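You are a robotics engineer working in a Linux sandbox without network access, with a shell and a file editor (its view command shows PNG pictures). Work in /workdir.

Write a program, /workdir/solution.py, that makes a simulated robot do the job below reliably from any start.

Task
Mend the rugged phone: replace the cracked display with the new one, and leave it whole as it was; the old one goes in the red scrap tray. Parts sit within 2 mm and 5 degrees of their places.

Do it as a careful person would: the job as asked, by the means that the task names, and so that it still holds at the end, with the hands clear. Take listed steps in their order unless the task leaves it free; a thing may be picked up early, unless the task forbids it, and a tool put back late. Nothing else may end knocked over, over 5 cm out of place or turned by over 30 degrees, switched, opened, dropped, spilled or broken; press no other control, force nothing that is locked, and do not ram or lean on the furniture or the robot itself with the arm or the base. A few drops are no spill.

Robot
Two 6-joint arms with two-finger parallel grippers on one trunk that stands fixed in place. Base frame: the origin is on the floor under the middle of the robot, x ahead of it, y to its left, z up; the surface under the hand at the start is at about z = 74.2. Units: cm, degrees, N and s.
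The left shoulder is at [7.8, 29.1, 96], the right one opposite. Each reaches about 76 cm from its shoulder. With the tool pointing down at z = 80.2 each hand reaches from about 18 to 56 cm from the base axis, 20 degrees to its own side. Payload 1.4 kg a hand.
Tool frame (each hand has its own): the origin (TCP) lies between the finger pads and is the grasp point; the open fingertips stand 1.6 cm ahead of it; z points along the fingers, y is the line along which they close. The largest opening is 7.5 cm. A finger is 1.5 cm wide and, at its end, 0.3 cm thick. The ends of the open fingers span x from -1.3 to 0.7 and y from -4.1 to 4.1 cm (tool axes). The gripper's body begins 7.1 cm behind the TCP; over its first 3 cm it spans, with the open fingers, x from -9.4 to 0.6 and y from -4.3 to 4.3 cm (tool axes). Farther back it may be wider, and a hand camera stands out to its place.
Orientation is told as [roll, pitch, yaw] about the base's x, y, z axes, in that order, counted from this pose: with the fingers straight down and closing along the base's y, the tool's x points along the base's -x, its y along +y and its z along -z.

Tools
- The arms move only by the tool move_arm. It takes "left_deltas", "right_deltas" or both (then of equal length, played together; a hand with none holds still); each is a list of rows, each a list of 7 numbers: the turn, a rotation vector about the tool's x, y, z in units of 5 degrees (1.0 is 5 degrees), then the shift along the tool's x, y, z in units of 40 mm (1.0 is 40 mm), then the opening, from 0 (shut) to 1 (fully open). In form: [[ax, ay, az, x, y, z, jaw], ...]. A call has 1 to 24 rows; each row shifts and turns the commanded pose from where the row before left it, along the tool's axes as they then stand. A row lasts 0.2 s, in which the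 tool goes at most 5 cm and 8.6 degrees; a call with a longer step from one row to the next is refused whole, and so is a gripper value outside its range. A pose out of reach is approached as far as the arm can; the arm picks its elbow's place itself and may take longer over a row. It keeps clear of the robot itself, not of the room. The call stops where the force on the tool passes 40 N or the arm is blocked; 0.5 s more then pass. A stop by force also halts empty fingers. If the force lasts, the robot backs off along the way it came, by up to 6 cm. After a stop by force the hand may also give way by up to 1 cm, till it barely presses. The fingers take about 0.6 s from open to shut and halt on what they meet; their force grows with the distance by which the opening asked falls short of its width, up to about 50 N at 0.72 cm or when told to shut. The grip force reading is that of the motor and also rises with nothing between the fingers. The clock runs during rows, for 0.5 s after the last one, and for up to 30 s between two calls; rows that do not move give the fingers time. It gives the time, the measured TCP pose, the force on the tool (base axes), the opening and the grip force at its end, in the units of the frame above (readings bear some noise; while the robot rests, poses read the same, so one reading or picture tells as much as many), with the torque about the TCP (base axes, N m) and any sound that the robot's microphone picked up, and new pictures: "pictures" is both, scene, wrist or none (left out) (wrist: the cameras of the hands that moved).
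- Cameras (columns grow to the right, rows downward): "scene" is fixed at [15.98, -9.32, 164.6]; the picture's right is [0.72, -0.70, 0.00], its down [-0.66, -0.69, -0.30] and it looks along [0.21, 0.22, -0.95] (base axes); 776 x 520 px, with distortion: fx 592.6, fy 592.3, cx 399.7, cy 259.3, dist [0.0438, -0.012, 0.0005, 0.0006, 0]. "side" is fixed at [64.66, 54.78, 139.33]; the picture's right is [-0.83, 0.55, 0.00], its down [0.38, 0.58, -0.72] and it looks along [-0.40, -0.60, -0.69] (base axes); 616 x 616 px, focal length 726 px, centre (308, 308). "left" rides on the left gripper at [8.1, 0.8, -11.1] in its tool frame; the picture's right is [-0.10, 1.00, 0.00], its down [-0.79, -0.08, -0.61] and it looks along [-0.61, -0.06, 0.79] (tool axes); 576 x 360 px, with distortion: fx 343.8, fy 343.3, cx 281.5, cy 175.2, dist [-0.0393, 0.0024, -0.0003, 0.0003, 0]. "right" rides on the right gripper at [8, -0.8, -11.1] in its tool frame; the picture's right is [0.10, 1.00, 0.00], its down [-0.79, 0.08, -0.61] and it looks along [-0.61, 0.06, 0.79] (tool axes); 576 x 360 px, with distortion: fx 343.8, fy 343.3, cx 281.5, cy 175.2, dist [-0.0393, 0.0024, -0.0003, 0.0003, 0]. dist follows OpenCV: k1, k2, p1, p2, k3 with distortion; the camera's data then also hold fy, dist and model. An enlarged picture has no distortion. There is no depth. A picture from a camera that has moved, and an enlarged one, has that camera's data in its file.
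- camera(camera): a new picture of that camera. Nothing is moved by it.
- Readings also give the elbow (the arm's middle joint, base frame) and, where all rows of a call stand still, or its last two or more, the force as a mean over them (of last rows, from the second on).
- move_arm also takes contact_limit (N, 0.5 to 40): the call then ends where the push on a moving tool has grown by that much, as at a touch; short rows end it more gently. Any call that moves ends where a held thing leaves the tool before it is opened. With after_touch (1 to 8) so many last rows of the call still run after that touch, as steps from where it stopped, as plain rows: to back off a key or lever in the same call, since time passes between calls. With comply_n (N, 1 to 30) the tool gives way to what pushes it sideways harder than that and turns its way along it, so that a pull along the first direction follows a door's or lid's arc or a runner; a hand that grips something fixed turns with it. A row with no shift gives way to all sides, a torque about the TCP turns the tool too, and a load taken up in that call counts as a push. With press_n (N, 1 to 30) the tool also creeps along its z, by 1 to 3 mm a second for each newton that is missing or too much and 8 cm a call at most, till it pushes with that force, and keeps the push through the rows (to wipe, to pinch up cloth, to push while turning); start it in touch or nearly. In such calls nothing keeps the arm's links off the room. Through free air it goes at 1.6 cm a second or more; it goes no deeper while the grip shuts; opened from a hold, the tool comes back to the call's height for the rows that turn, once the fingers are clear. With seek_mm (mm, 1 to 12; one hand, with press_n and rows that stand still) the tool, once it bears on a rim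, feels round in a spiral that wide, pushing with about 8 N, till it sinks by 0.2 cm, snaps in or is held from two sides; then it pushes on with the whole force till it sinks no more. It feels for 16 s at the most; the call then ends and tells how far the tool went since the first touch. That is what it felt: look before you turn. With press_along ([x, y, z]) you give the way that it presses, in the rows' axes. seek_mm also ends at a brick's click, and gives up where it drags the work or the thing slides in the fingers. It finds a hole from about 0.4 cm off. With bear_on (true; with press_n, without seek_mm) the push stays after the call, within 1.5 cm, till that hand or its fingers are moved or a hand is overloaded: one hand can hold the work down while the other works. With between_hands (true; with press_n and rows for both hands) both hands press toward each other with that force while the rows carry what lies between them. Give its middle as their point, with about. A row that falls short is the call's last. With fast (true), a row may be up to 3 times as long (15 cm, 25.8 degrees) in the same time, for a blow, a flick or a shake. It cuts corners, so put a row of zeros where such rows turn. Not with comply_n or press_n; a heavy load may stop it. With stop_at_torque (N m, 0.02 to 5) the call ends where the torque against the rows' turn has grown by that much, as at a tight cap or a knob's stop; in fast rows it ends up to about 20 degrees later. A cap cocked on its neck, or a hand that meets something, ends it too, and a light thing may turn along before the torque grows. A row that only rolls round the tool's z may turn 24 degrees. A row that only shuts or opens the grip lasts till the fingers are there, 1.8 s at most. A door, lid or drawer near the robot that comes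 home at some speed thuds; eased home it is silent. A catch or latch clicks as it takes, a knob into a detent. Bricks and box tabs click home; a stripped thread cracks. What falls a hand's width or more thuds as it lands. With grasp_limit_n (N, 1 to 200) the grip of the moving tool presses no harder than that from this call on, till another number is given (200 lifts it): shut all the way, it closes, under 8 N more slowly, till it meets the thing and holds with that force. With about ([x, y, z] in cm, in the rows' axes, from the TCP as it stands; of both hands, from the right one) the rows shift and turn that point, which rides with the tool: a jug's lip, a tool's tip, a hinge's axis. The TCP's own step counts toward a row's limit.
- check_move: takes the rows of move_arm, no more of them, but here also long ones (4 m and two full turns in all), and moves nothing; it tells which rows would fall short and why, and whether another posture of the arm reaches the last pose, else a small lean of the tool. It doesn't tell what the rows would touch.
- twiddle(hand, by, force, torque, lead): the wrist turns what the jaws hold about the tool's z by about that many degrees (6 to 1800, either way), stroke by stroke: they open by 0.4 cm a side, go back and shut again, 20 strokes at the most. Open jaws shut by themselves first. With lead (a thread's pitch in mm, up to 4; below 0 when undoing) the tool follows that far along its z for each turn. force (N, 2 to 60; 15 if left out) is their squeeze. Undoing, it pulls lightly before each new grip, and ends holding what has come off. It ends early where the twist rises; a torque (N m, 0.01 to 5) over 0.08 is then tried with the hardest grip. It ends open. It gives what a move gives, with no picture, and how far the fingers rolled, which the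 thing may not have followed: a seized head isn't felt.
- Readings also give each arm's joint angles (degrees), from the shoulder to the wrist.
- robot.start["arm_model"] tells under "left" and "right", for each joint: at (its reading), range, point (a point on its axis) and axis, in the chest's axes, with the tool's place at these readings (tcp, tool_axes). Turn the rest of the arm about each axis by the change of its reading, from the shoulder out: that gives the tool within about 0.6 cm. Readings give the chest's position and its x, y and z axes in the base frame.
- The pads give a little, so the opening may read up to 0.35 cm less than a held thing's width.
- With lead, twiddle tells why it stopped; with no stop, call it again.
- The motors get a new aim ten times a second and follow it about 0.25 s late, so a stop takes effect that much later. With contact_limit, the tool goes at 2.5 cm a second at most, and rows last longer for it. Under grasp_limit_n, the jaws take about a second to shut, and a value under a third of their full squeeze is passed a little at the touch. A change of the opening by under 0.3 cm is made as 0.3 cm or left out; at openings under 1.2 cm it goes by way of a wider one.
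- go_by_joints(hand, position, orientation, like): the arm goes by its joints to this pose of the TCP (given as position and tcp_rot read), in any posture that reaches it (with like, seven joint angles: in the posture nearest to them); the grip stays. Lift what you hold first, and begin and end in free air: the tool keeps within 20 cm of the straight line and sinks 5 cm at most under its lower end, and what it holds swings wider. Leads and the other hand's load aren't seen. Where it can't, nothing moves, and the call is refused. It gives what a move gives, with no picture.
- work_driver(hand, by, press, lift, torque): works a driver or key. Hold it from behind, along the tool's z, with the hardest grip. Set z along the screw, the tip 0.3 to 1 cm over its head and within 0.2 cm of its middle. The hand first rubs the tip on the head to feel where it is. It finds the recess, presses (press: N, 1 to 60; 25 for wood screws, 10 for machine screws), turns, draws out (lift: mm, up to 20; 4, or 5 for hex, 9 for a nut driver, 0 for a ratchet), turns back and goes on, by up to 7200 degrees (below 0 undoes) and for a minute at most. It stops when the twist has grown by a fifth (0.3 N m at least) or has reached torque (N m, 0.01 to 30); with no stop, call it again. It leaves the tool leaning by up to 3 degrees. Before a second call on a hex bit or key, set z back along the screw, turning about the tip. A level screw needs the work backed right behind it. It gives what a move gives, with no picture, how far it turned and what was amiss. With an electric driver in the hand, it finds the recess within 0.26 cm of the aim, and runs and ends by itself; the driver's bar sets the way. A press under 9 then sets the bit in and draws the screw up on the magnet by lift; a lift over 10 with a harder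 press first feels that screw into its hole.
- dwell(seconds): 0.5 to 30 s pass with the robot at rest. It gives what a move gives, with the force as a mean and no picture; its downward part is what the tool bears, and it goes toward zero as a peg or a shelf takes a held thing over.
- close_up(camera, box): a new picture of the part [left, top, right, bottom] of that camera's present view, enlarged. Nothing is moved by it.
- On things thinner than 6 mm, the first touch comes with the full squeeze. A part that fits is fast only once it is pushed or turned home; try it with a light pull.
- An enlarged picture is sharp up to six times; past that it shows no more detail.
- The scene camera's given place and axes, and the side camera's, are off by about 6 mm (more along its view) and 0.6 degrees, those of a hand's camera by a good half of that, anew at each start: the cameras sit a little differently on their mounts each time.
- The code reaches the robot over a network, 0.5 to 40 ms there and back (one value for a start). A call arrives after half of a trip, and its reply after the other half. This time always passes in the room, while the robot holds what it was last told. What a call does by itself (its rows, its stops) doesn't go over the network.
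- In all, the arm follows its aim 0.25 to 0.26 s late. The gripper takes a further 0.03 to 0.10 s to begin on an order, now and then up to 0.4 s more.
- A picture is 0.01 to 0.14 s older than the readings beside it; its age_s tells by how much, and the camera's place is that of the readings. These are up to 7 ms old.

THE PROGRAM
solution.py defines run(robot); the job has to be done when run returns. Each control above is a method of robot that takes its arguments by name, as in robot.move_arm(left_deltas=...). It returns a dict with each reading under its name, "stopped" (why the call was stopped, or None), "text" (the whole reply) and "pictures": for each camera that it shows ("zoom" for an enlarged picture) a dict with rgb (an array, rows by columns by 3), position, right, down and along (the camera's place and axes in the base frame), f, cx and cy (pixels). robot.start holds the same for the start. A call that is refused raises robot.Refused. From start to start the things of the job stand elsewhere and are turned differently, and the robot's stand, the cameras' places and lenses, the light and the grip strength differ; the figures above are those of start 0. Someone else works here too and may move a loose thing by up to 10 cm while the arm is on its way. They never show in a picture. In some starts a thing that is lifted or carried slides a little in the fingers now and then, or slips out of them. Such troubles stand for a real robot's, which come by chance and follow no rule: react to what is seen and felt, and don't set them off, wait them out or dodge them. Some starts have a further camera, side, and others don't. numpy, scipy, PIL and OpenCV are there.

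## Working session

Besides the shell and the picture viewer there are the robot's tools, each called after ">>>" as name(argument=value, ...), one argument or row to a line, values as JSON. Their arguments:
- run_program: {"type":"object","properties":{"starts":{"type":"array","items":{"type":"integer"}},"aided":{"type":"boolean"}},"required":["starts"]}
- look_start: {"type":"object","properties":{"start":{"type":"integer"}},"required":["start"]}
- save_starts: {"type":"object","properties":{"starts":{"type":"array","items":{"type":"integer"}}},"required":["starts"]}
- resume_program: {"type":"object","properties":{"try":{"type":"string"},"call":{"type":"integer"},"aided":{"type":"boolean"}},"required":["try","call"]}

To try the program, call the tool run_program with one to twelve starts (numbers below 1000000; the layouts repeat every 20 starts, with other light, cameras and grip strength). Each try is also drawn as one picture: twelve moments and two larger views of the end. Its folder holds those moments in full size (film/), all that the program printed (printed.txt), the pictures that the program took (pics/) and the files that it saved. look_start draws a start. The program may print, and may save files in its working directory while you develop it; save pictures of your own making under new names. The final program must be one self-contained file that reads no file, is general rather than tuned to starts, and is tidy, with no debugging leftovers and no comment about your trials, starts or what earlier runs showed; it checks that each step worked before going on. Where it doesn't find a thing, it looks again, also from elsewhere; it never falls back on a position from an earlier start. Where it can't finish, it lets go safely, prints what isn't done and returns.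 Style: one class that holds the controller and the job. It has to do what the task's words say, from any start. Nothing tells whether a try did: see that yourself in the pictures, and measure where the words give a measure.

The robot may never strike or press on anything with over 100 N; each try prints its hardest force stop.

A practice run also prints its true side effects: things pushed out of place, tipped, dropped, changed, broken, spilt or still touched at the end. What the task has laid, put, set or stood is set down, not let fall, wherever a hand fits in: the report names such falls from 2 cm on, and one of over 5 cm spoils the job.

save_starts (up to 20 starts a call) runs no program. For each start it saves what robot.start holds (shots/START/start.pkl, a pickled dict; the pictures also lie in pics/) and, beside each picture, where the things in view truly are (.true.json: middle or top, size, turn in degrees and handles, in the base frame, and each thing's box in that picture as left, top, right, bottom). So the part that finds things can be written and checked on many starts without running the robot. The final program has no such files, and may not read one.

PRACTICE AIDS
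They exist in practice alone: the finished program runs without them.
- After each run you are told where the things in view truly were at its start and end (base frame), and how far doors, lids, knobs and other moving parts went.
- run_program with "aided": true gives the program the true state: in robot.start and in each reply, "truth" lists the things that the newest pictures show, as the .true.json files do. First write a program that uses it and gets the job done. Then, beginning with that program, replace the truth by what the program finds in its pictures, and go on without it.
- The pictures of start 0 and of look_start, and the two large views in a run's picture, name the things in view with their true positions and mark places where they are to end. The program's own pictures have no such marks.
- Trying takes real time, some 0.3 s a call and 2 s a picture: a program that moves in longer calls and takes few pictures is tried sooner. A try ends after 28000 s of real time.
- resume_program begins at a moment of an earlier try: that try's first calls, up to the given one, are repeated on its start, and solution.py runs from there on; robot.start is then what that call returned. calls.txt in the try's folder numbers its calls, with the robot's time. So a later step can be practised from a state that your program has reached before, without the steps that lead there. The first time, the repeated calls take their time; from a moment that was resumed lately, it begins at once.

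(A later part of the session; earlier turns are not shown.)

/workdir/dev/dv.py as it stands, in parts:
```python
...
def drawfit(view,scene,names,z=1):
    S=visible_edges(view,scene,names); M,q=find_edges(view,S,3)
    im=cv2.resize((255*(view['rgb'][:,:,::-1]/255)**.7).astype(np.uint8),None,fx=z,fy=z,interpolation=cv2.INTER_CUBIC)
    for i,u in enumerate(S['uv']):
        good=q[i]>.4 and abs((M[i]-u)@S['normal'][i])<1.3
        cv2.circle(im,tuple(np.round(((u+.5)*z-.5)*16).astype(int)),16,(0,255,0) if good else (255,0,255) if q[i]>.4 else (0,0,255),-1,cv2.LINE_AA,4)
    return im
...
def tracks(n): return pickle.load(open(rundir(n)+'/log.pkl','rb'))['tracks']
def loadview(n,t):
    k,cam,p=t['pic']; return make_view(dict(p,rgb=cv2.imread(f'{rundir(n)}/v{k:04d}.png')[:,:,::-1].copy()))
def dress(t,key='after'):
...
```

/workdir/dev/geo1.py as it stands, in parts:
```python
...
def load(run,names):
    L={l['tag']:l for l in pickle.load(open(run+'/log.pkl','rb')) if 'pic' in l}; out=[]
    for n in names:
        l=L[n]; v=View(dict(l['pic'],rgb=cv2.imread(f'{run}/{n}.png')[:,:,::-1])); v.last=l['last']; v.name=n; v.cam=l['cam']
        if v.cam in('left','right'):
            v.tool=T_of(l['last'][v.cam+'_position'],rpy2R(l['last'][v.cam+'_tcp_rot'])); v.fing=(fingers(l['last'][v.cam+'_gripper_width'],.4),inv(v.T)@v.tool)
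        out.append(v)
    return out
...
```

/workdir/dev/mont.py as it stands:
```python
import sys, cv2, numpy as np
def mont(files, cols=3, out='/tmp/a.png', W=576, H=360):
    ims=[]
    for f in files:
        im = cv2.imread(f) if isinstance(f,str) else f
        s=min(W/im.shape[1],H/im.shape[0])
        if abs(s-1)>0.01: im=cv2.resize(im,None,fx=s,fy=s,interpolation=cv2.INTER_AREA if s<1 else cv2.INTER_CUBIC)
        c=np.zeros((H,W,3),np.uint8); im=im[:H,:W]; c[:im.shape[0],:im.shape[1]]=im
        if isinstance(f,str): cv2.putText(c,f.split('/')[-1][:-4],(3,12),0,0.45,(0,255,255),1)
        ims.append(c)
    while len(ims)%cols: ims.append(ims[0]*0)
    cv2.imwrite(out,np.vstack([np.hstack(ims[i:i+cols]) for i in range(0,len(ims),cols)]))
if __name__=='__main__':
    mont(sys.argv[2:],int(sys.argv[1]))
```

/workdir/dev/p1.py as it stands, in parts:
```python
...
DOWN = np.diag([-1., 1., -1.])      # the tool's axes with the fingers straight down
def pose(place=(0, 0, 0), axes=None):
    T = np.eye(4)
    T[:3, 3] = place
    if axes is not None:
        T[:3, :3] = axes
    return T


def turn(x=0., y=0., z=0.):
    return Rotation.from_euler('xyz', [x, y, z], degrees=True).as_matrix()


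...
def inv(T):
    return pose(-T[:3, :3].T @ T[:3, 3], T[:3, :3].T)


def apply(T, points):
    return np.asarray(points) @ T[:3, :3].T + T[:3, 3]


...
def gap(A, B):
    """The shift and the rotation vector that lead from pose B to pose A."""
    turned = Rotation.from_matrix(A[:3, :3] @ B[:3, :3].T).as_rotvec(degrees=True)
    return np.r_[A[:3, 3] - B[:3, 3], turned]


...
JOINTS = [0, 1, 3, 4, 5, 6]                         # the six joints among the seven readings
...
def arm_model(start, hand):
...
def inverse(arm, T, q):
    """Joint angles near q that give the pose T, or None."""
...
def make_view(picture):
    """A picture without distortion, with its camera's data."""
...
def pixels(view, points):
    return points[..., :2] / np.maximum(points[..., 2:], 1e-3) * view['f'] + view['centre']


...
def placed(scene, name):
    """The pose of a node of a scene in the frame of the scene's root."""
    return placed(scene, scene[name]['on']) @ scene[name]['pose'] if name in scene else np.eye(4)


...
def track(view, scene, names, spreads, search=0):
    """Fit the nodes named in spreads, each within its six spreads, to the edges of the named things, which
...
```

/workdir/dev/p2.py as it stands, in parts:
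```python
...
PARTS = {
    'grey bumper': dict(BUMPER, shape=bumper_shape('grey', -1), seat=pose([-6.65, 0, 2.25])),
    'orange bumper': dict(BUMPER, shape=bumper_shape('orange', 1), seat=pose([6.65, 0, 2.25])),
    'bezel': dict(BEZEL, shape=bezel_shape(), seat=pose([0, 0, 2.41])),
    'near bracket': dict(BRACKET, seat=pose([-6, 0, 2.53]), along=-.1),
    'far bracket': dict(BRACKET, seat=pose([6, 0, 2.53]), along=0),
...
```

>>> resume_program(
  try="047_start60",
  call=403,
)

```text
start 60: the program ran to its end; ended at 556 s after 7 calls; force stops 0; side effects: none; picture: runs/048_start60/film.png
truly, at the start (base frame, cm): rugged phone body middle [38.0, 9.5, 76.3], turned -90.0 degrees; new display middle [38.8, 24.8, 75.5], turned -80.0 degrees; phone bezel middle [38.0, 9.5, 77.0], turned -90.0 degrees; orange bumper middle [44.6, 9.5, 77.1], turned -90.0 degrees; grey bumper middle [31.3, 9.5, 77.1], turned -90.0 degrees; cracked display middle [38.0, 9.5, 76.8], turned -90.0 degrees; scrap top [38.0, -13.0, 74.6], turned -90.0 degrees; screen rest middle [38.8, 24.8, 74.7], turned -83.0 degrees; red scrap tray middle [38.0, -13.0, 75.4], turned -90.0 degrees; purple cloth middle [36.8, -38.2, 75.5], its own corners [[40.0, -31.5, 74.2], [33.8, -36.9, 74.1], [31.2, -48.6, 74.1], [47.6, -37.1, 74.1]], 25% lying open; leaflet middle [64.9, 5.1, 87.5], turned -99.0 degrees
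truly, at the end (base frame, cm): rugged phone body middle [38.0, 9.5, 76.3], turned -90.0 degrees; new display middle [38.8, 24.8, 75.5], turned -80.0 degrees; display bracket middle [44.8, 34.0, 74.4], turned -90.0 degrees; display bracket middle [24.0, 21.0, 74.4], turned -90.0 degrees; phone bezel middle [34.5, 34.0, 74.5], turned -90.0 degrees; orange bumper middle [28.8, 20.8, 74.9], turned -90.0 degrees; grey bumper middle [34.5, -1.0, 74.9], turned -90.0 degrees; cracked display middle [37.2, 3.8, 75.7], turned -89.0 degrees; scrap top [38.0, -13.0, 74.6], turned -90.0 degrees; red scrap tray middle [38.0, -13.0, 75.4], turned -90.0 degrees; screen rest middle [38.8, 24.8, 74.7], turned -83.0 degrees; leaflet middle [64.9, 5.1, 87.5], turned -99.0 degrees; purple cloth middle [36.8, -38.2, 75.5], its own corners [[40.0, -31.5, 74.2], [33.8, -36.9, 74.1], [31.2, -48.6, 74.1], [47.6, -37.1, 74.1]], 25% lying open
0 553.4 [34.32, 8.09, 80.43] 4.86 49.0 None
2 554.5 [34.38, 5.39, 80.7] 5.02 0.1 None
4 555.6 [34.15, 5.19, 80.57] 0.0 36.6 stopped in row 1 (right hand): the held thing left the tool; the commanded pose is now the measured one
```

```bash
cd /workdir && cat > /tmp/t20.py <<'E'
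exec(open('/workdir/dev/dv.py').read().split("if __name__")[0])
st=pickle.load(open('/workdir/shots/0/start.pkl','rb')); arm=arm_model(st,'right')
for d in sorted(glob.glob('/workdir/runs/04[1-7]_*')):
    try: L=pickle.load(open(d+'/log.pkl','rb'))['calls']
    except Exception: continue
    for a,l in zip(L,L[1:]):
        rows=l['kw'].get('right_deltas')
        if rows is None or a['rep']['right_gripper_width']>.5: continue
        r=a['rep']; T0=pose(r['right_position'],turn(*r['right_tcp_rot'])@DOWN)
        if T0[2,3]>82 or abs(T0[1,3])>25: continue
        T=T0.copy()
        for w in rows: T=T@pose(np.array(w[3:6])*4,Rotation.from_rotvec(np.array(w[:3])*5,degrees=True).as_matrix())
        g=gap(T,T0)
        if g[2]>-3.5 or len(rows)!=8: continue
        q0=np.array(r['right_joint angles'])[JOINTS]; q=inverse(arm,T,q0); e=l['rep']
        T1=pose(e['right_position'],turn(*e['right_tcp_rot'])@DOWN)
        print(d[-11:],l['n'],f'{np.linalg.norm(g[:3]):.1f} cm {np.linalg.norm(g[3:]):.1f} deg',(q-q0).round(1) if q is not None else None,'moved',gap(T1,T0)[:3],e['right_ft_force'],'BLOCKED' if e['stopped'] else '')
E
python3 /tmp/t20.py
```

```text
041_start22 102 5.1 cm 10.0 deg [ 0.9  2.7  1.6  4.1  6.3 -1.4] moved [-0.17  0.05 -0.35] [3.1, -1.9, 13.3] 
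041_start22 193 5.7 cm 10.5 deg [ 0.9  1.6  3.6  3.5  7.9 -2.8] moved [-0.08  0.   -0.4 ] [3.9, -1.0, 13.4] 
041_start27 46 3.8 cm 2.1 deg [-0.2  2.4  4.3 -5.2 -1.   0.6] moved [-0.33  0.02 -2.37] [-6.9, -5.0, 5.7] 
041_start27 96 4.9 cm 1.2 deg [-0.5  9.7 -3.3 -5.2 -0.7 -0. ] moved [ 0.69  0.45 -1.81] [-2.8, -2.3, 4.2] 
041_start32 142 3.9 cm 2.7 deg [-1.3  4.   2.7 -6.4 -3.   0.6] moved [ 0.41  0.09 -1.99] [0.7, -0.4, 2.5] 
042_start33 51 4.4 cm 0.7 deg [ 0.6  6.4 -2.8 -3.1  0.3 -0.6] moved [ 0.06  0.32 -2.22] [-3.5, -4.1, 3.7] 
042_start33 52 8.4 cm 13.7 deg [ 0.9  3.1  3.4  8.5  5.4 -3.3] moved [-0.28  0.14 -0.45] [1.0, -0.8, 10.2] 
042_start33 93 4.3 cm 0.8 deg [ 0.4  6.5 -1.9 -3.9  0.7 -0. ] moved [ 0.15  0.57 -1.96] [-4.2, -4.7, 4.0] 
042_start33 94 8.7 cm 15.3 deg [0.5 1.8 3.1 9.8 1.1 0.8] moved [-0.1   0.1   0.06] [-0.2, -1.2, 2.1] BLOCKED
042_start33 176 8.6 cm 14.3 deg [-0.3  2.5  3.5  9.  -4.7  3. ] moved [-0.21  0.05 -0.47] [-0.4, 2.4, 9.1] 
042_start42 51 7.1 cm 13.2 deg [ 1.2  4.1  2.1  2.2 11.  -2.8] moved [-0.21  0.06 -0.6 ] [2.8, -2.6, 17.5] 
042_start42 97 8.8 cm 17.6 deg [ 0.5  2.2  2.4 13.2  2.9 -1.6] moved [-0.34  0.09 -0.58] [0.3, 0.7, 10.8] 
042_start51 53 8.4 cm 13.6 deg [ 1.1  3.7  4.1  3.  10.8 -3.3] moved [ 0.    0.05 -0.61] [5.0, -0.6, 16.3] 
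042_start52 48 8.4 cm 13.0 deg [ 0.9  3.   3.9  6.7  7.5 -4. ] moved [-0.24  0.07 -0.42] [1.4, -0.9, 10.8] 
042_start52 95 8.7 cm 16.0 deg [0.5 2.1 3.1 9.8 1.4 1.8] moved [-0.05  0.02  0.  ] [-0.4, -1.5, 1.7] BLOCKED
047_start60 54 4.9 cm 1.1 deg [ 0.4  8.6 -3.  -4.8 -0.1  0.3] moved [-0.22  0.27 -1.99] [-3.5, -1.8, 5.6] 
047_start60 55 6.0 cm 11.4 deg [ 0.7  2.   2.9  6.7  7.2 -3.4] moved [-0.29  0.13 -0.33] [1.1, -0.3, 9.4] 
047_start60 101 7.7 cm 14.7 deg [-0.2  1.2  2.5 10.8  1.6 -2.4] moved [-0.21 -0.06 -0.39] [-0.5, 0.4, 8.7] 
047_start60 150 4.6 cm 1.5 deg [-0.5  7.6 -0.7 -5.5  0.3  0.2] moved [ 0.45  0.21 -1.82] [-2.3, -4.5, 6.5] 
047_start60 151 7.3 cm 13.5 deg [-0.6  1.9  3.2  8.8 -4.6  2.6] moved [-0.25  0.11 -0.4 ] [-1.0, 0.9, 7.7] 
047_start60 187 4.0 cm 2.7 deg [ 0.   7.1 -1.2 -7.2 -2.2  0.6] moved [ 0.1   0.07 -2.01] [-3.0, -4.9, 5.9] 
047_start60 188 7.2 cm 13.1 deg [-0.3  1.8  3.4  8.9 -3.7  3. ] moved [-0.31  0.17 -0.43] [-1.2, 0.6, 9.9] 
047_start60 230 7.9 cm 14.8 deg [-0.1  1.8  3.2 10.6 -3.2  3. ] moved [-0.29  0.19 -0.37] [-0.2, 0.9, 8.4] 
047_start60 266 7.5 cm 14.1 deg [-0.4  2.1  2.9  9.8 -4.1  3. ] moved [-0.34  0.17 -0.43] [-1.0, -0.1, 8.8] 
047_start60 305 4.8 cm 0.9 deg [ 0.4  8.6 -2.3 -5.1 -0.1  0.6] moved [ 0.17  0.46 -1.91] [-3.1, -5.0, 5.5] 
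047_start60 306 7.1 cm 13.5 deg [-0.3  1.7  2.9  9.8 -4.   3.1] moved [-0.37  0.17 -0.45] [-0.7, 1.1, 10.2] 
047_start62 49 5.5 cm 3.1 deg [-0.2  8.  -0.5 -4.4 -0.2 -0. ] moved [-0.13  0.23 -2.11] [-4.5, -1.4, 4.3] 
047_start62 50 5.1 cm 10.2 deg [ 0.7  1.7  2.5  1.9  9.5 -3. ] moved [-0.12  0.   -0.43] [2.3, -0.7, 9.6] 
047_start62 94 7.7 cm 15.0 deg [ 0.3  1.8  2.5 10.9  2.5 -2.6] moved [-0.39  0.2  -0.47] [0.6, 0.9, 8.8] 
047_start71 52 4.2 cm 1.0 deg [ 0.4  6.5 -1.7 -4.5 -0.6  0.1] moved [-0.14  0.3  -2.34] [-4.6, -2.8, 4.4] 
047_start71 53 6.5 cm 11.9 deg [ 0.8  2.2  3.3  4.2  9.5 -3.1] moved [-0.08  0.07 -0.45] [1.7, 0.1, 10.0] 
047_start71 93 7.9 cm 15.9 deg [ 0.3  1.4  2.6 10.9  0.8  1.7] moved [-0.01 -0.01  0.01] [-0.3, -0.1, 1.7] BLOCKED
047_start71 135 7.8 cm 15.0 deg [ 0.2  1.7  2.4 10.2  1.7  1.1] moved [-0.19 -0.04 -0.39] [-0.3, 0.4, 8.3] 
047_start72 58 4.2 cm 1.5 deg [ 0.5  6.9 -4.2 -1.8 -0.8 -0.9] moved [ 0.03  0.28 -2.05] [-6.1, -5.0, 5.2] 
047_start72 59 7.4 cm 12.4 deg [ 0.7  2.2  4.   6.8  6.4 -3.1] moved [-0.27  0.13 -0.35] [-0.9, -1.5, 9.6] 
047_start72 105 7.5 cm 13.4 deg [ 0.3  1.3  2.7  9.3 -0.4  0.3] moved [-0.06  0.06  0.04] [-0.1, -0.9, 0.8] BLOCKED
047_start72 154 6.2 cm 1.3 deg [-0.1  8.9 -3.7 -3.5 -0.6 -0.7] moved [ 0.33  0.09 -2.02] [-7.9, -5.2, 5.5] 
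047_start72 155 7.1 cm 12.2 deg [ 0.7  2.2  3.7  6.9  6.  -2.6] moved [-0.3   0.09 -0.42] [-2.5, -2.9, 10.7] 
```

```bash
cd /workdir && cat > /tmp/t20.py <<'E'
exec(open('/workdir/dev/dv.py').read().split("if __name__")[0])
st=pickle.load(open('/workdir/shots/0/start.pkl','rb')); arm=arm_model(st,'right')
for d in sorted(glob.glob('/workdir/runs/04[1-7]_*')):
    try: L=pickle.load(open(d+'/log.pkl','rb'))['calls']
    except Exception: continue
    aim=None
    for a,l in zip(L,L[1:]):
        kw=l['kw']
        if kw.get('hand')=='right': aim=pose(kw['position'],turn(*kw['orientation'])@DOWN); continue
        rows=kw.get('right_deltas')
        if rows is None or aim is None: continue
        for w in rows: aim=aim@pose(np.array(w[3:6])*4,Rotation.from_rotvec(np.array(w[:3])*5,degrees=True).as_matrix())
        r=a['rep']; e=l['rep']
        if e['stopped']: e=r
        T0=pose(e['right_position'],turn(*e['right_tcp_rot'])@DOWN)
        g=gap(aim,T0)
        if np.linalg.norm(g[:3])<5: continue
        q0=np.array(e['right_joint angles'])[JOINTS]; q=inverse(arm,aim,q0)
        print(d[-11:],l['n'],f'{np.linalg.norm(g[:3]):.1f} cm {np.linalg.norm(g[3:]):.1f} deg',g[:3].round(1),(q-q0).round(1) if q is not None else None,l['rep']['right_ft_force'],'BLOCKED' if l['rep']['stopped'] else '')
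E
python3 /tmp/t20.py | sort -k3 -n
```

```text
047_start62 50 5.8 cm 10.0 deg [-1.4 -1.5 -5.5] [ 0.6  3.5  1.9 -0.2  9.3 -2. ] [2.3, -0.7, 9.6] 
047_start60 55 6.8 cm 11.9 deg [-1.7 -2.2 -6.2] [ 0.3  4.   1.9  5.5  7.4 -2.5] [1.1, -0.3, 9.4] 
041_start22 102 6.9 cm 9.9 deg [-2.9 -2.5 -5.8] [ 0.8  4.9  2.7  1.3  5.5 -1.4] [3.1, -1.9, 13.3] 
041_start31 92 6.9 cm 13.5 deg [-2.8 -2.2 -5.8] [0.3 2.7 1.4 8.3 1.2 1.6] [0.1, -0.5, 6.1] 
041_start32 49 7.1 cm 11.1 deg [-1.8 -1.5 -6.7] [ 0.5  4.3  0.8  5.6  6.1 -1.7] [4.2, -1.0, 8.7] 
047_start71 53 7.2 cm 11.5 deg [-1.9 -2.  -6.6] [ 0.5  4.2  2.   3.6  8.4 -2.3] [1.7, 0.1, 10.0] 
041_start22 148 7.3 cm 14.2 deg [-2.8 -2.6 -6.2] [-0.3  2.7  1.2 10.4  2.4 -2.3] [0.2, 0.3, 8.3] 
041_start22 193 7.5 cm 11.1 deg [-2.3 -2.3 -6.8] [ 0.9  4.7  2.9 -0.7  9.7 -2.4] [3.9, -1.0, 13.4] 
047_start60 188 7.9 cm 14.1 deg [-2.  -4.  -6.5] [-0.7  4.   2.   8.3 -4.6  1.9] [-1.2, 0.6, 9.9] 
047_start60 306 7.9 cm 14.0 deg [-2.  -4.  -6.5] [-0.8  4.   2.1  8.2 -4.6  1.8] [-0.7, 1.1, 10.2] 
041_start27 47 8.0 cm 11.0 deg [-2.7 -2.4 -7.1] [ 0.8  4.8  2.8  1.7  7.2 -1.9] [6.7, 0.9, 13.8] 
041_start31 136 8.0 cm 11.4 deg [-2.5 -2.8 -7. ] [ 0.7  4.8  2.6  2.6  7.3 -2. ] [-0.3, -0.8, 11.3] 
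041_start31 48 8.0 cm 11.5 deg [-2.6 -2.7 -7. ] [ 0.7  4.9  2.4  2.6  7.3 -1.9] [2.8, -0.6, 12.1] 
047_start60 151 8.0 cm 14.5 deg [-2.1 -3.9 -6.7] [-0.6  3.9  2.   8.8 -4.5  2. ] [-1.0, 0.9, 7.7] 
041_start32 92 8.1 cm 14.2 deg [-3.2 -2.6 -7. ] [0.3 3.2 1.7 8.1 1.2 1.7] [-1.0, -0.8, 7.1] 
041_start32 143 8.2 cm 12.6 deg [-3.1 -3.8 -6.6] [ 0.   3.8  2.   6.6  2.4 -1.2] [-0.3, -0.1, 6.3] 
047_start60 266 8.3 cm 14.9 deg [-2.2 -4.2 -6.8] [-0.6  4.   2.1  9.1 -4.2  1.9] [-1.0, -0.1, 8.8] 
047_start62 94 8.5 cm 16.5 deg [-3.5 -3.3 -7.1] [-0.4  3.1  1.6 11.7  3.3 -2.6] [0.6, 0.9, 8.8] 
042_start42 51 8.6 cm 12.5 deg [-2.9 -3.2 -7.4] [ 1.   5.8  3.3 -0.1  9.9 -2.6] [2.8, -2.6, 17.5] 
047_start60 101 8.6 cm 15.5 deg [-2.7 -3.9 -7.1] [-0.2  3.2  1.6 10.4  1.9 -2.2] [-0.5, 0.4, 8.7] 
047_start71 135 8.6 cm 15.9 deg [-3.7 -2.9 -7.2] [ 0.3  3.2  1.8 10.   0.6  1.8] [-0.3, 0.4, 8.3] 
047_start72 155 8.6 cm 13.1 deg [-2.3 -1.9 -8. ] [ 0.4  4.9  2.   5.9  6.  -1.2] [-2.5, -2.9, 10.7] 
047_start72 59 8.6 cm 12.5 deg [-2.4 -2.  -8. ] [ 0.4  4.9  2.1  5.8  6.1 -2.3] [-0.9, -1.5, 9.6] 
047_start60 230 8.7 cm 15.9 deg [-2.3 -4.5 -7.1] [-0.6  3.9  2.1 10.2 -3.7  1.9] [-0.2, 0.9, 8.4] 
047_start71 93 9.0 cm 16.8 deg [-3.8 -2.8 -7.7] [ 0.3  3.3  1.7 10.7  0.7  1.9] [-0.3, -0.1, 1.7] BLOCKED
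047_start72 105 9.0 cm 15.2 deg [-3.5 -2.7 -7.9] [0.4 3.4 1.7 9.2 0.4 1.7] [-0.1, -0.9, 0.8] BLOCKED
042_start51 53 9.5 cm 14.0 deg [-2.7 -2.9 -8.7] [ 1.   5.7  2.6  2.7 10.9 -3. ] [5.0, -0.6, 16.3] 
042_start33 176 9.6 cm 14.6 deg [-2.4 -4.3 -8.3] [-0.6  4.7  2.5  7.7 -4.5  1.9] [-0.4, 2.4, 9.1] 
042_start33 52 9.6 cm 14.4 deg [-2.6 -2.8 -8.8] [ 0.4  4.9  2.7  7.4  6.2 -2.8] [1.0, -0.8, 10.2] 
042_start42 97 9.6 cm 18.8 deg [-4.  -3.6 -8. ] [-0.3  3.3  1.7 13.8  3.  -2.9] [0.3, 0.7, 10.8] 
042_start52 48 9.6 cm 13.9 deg [-2.6 -2.2 -9. ] [ 0.6  5.5  2.1  5.8  8.  -2.4] [1.4, -0.9, 10.8] 
042_start33 94 10.2 cm 17.0 deg [-3.8 -3.9 -8.6] [0.4 3.9 2.2 9.8 0.8 1.8] [-0.2, -1.2, 2.1] BLOCKED
042_start52 95 10.2 cm 17.8 deg [-4.3 -3.3 -8.7] [ 0.5  4.   2.2 10.3  1.5  2. ] [-0.4, -1.5, 1.7] BLOCKED
047_start60 404 22.8 cm 2.2 deg [  0.6 -22.8   1.7] [-24.  -35.2  57.4 -24.4  -4.4 -23.1] [-0.1, 0.3, -0.7] BLOCKED
```

```bash
cd /workdir && cat > /tmp/t21.py <<'E'
exec(open('/workdir/dev/dv.py').read().split("if __name__")[0])
import json
T=tracks('47:72'); t=[t for t in T if t['pic'][0]==163][0]
v=loadview('47:72',t); ims=[]
def go(v,sc):
    sc={k:sc[k] for k in ('left','bezel')}; sc['bezel']=dict(sc['bezel'],shape=PARTS['bezel']['shape']); p0=sc['bezel']['pose']
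    best=None
    for p in (0,6,12,18):
        s={k:dict(x) for k,x in sc.items()}; s['bezel']['pose']=p0@pose([-6.5,0,.3])@pose(axes=turn(y=p))@pose([6.5,0,-.3])
        r=track(v,s,['bezel'],{'bezel':[.5,.1,.5,2,8,1]},.6); print(p,round(r,2),gap(inv(p0)@s['bezel']['pose'],np.eye(4)))
        if best is None or r>best[0]: best=(r,s)
    ims.append(drawfit(v,best[1],['bezel'],1))
go(v,dress(t))
print(glob.glob('/workdir/runs/047_start72/pics/*')[:400][-60:][:10])
d=[f for f in sorted(glob.glob('/workdir/runs/047_start72/pics/*left.json'))]; print(d[:6])
j=json.load(open([f for f in d if '167' in f or '166' in f or '168' in f][0])) if [f for f in d if '167' in f or '166' in f or '168' in f] else json.load(open(d[0]))
p=dict(t['pic'][2]); p.update(f=343.8,fy=343.3,cx=281.5,cy=175.2,dist=[-.0393,.0024,0,0,0]); print(j)
for k in ('f','fy','cx','cy','dist'):
    if k in j: p[k]=j[k]
go(make_view(dict(p,rgb=cv2.imread('/workdir/runs/047_start72/v0167.png')[:,:,::-1].copy())),dress(t))
mont(ims,2,W=576,H=360)
E
rm -f /tmp/a.png; python3 /tmp/t21.py
```

```text
0 0.93 [ 0.08 -0.   -1.17  0.03 10.23 -0.03]
6 0.92 [ 0.08 -0.   -1.17  0.03 10.22 -0.04]
12 0.92 [ 0.08 -0.   -1.17  0.03 10.22 -0.04]
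18 0.93 [ 0.07 -0.   -1.17  0.04 10.24 -0.03]
['/workdir/runs/047_start72/pics/164_zoom.png', '/workdir/runs/047_start72/pics/307_left.json', '/workdir/runs/047_start72/pics/100_zoom.png', '/workdir/runs/047_start72/pics/324_left.json', '/workdir/runs/047_start72/pics/211_scene.png', '/workdir/runs/047_start72/pics/227_left.json', '/workdir/runs/047_start72/pics/300_left.png', '/workdir/runs/047_start72/pics/330_left.json', '/workdir/runs/047_start72/pics/030_zoom.png', '/workdir/runs/047_start72/pics/258_left.json']
['/workdir/runs/047_start72/pics/000_left.json', '/workdir/runs/047_start72/pics/086_left.json', '/workdir/runs/047_start72/pics/142_left.json', '/workdir/runs/047_start72/pics/197_left.json', '/workdir/runs/047_start72/pics/214_left.json', '/workdir/runs/047_start72/pics/217_left.json']
{'position': [22.88, 25.42, 109.77], 'right': [0.1054, 0.9945, -0.0017], 'down': [0.7889, -0.0826, 0.609], 'along': [0.6055, -0.0656, -0.7931], 'f': 343.8, 'cx': 281.5, 'cy': 175.2, 'fy': 343.3, 'dist': [-0.0393, 0.0024, -0.0003, 0.0003, 0], 'model': 'radial', 'age_s': 0.047}
0 1.0 [ 0.11 -0.   -1.17  0.   10.19 -0.12]
6 1.0 [ 0.11 -0.   -1.17  0.   10.2  -0.12]
12 1.0 [ 0.1  -0.   -1.17 -0.   10.23 -0.11]
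18 1.0 [ 0.08 -0.   -1.17 -0.   10.31 -0.07]
```

View /tmp/a.png

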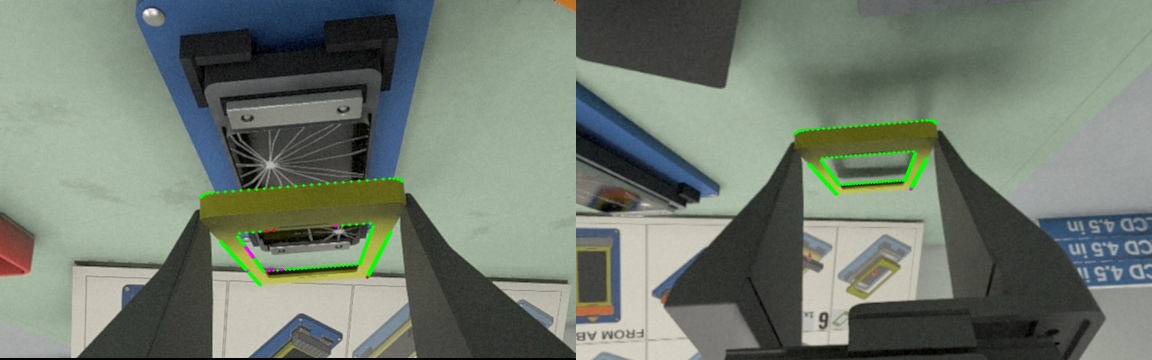

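```bash
cd /workdir && cat > /tmp/t22.py <<'E'
exec(open('/workdir/dev/dv.py').read().split("if __name__")[0])
ims=[]
for run in ('47:71','47:60','42:33','41:27'):
    T=tracks(run); seen=set(); out=[]
    for t in T:
        for n in ('cracked display','new display'):
            if n in t['names'] and t['pic'][1]!='scene' and t['pic'][0] not in seen and not('bezel' in t['names']):
                sc=dress(t); v=loadview(run,t); uv=pixels(v,apply(placed(sc,n),[-5.19,0,.25]))
                if 30<uv[1]<330 and 100<uv[0]<480: seen.add(t['pic'][0]); out.append((t['pic'][0],n,v,uv))
    for k in np.linspace(0,len(out)-1,8).astype(int):
        c,n,v,uv=out[k]; im=cv2.getRectSubPix((255*(v['rgb'][:,:,::-1]/255)**.7).astype(np.uint8),(300,110),tuple(map(float,uv))); cv2.putText(im,f'{run} {c} {n[:3]}',(3,12),0,.45,(0,255,255),1); ims.append(im)
mont(ims,4,W=300,H=110)
E
rm -f /tmp/a.png; python3 /tmp/t22.py
```

```text
(no output)
```

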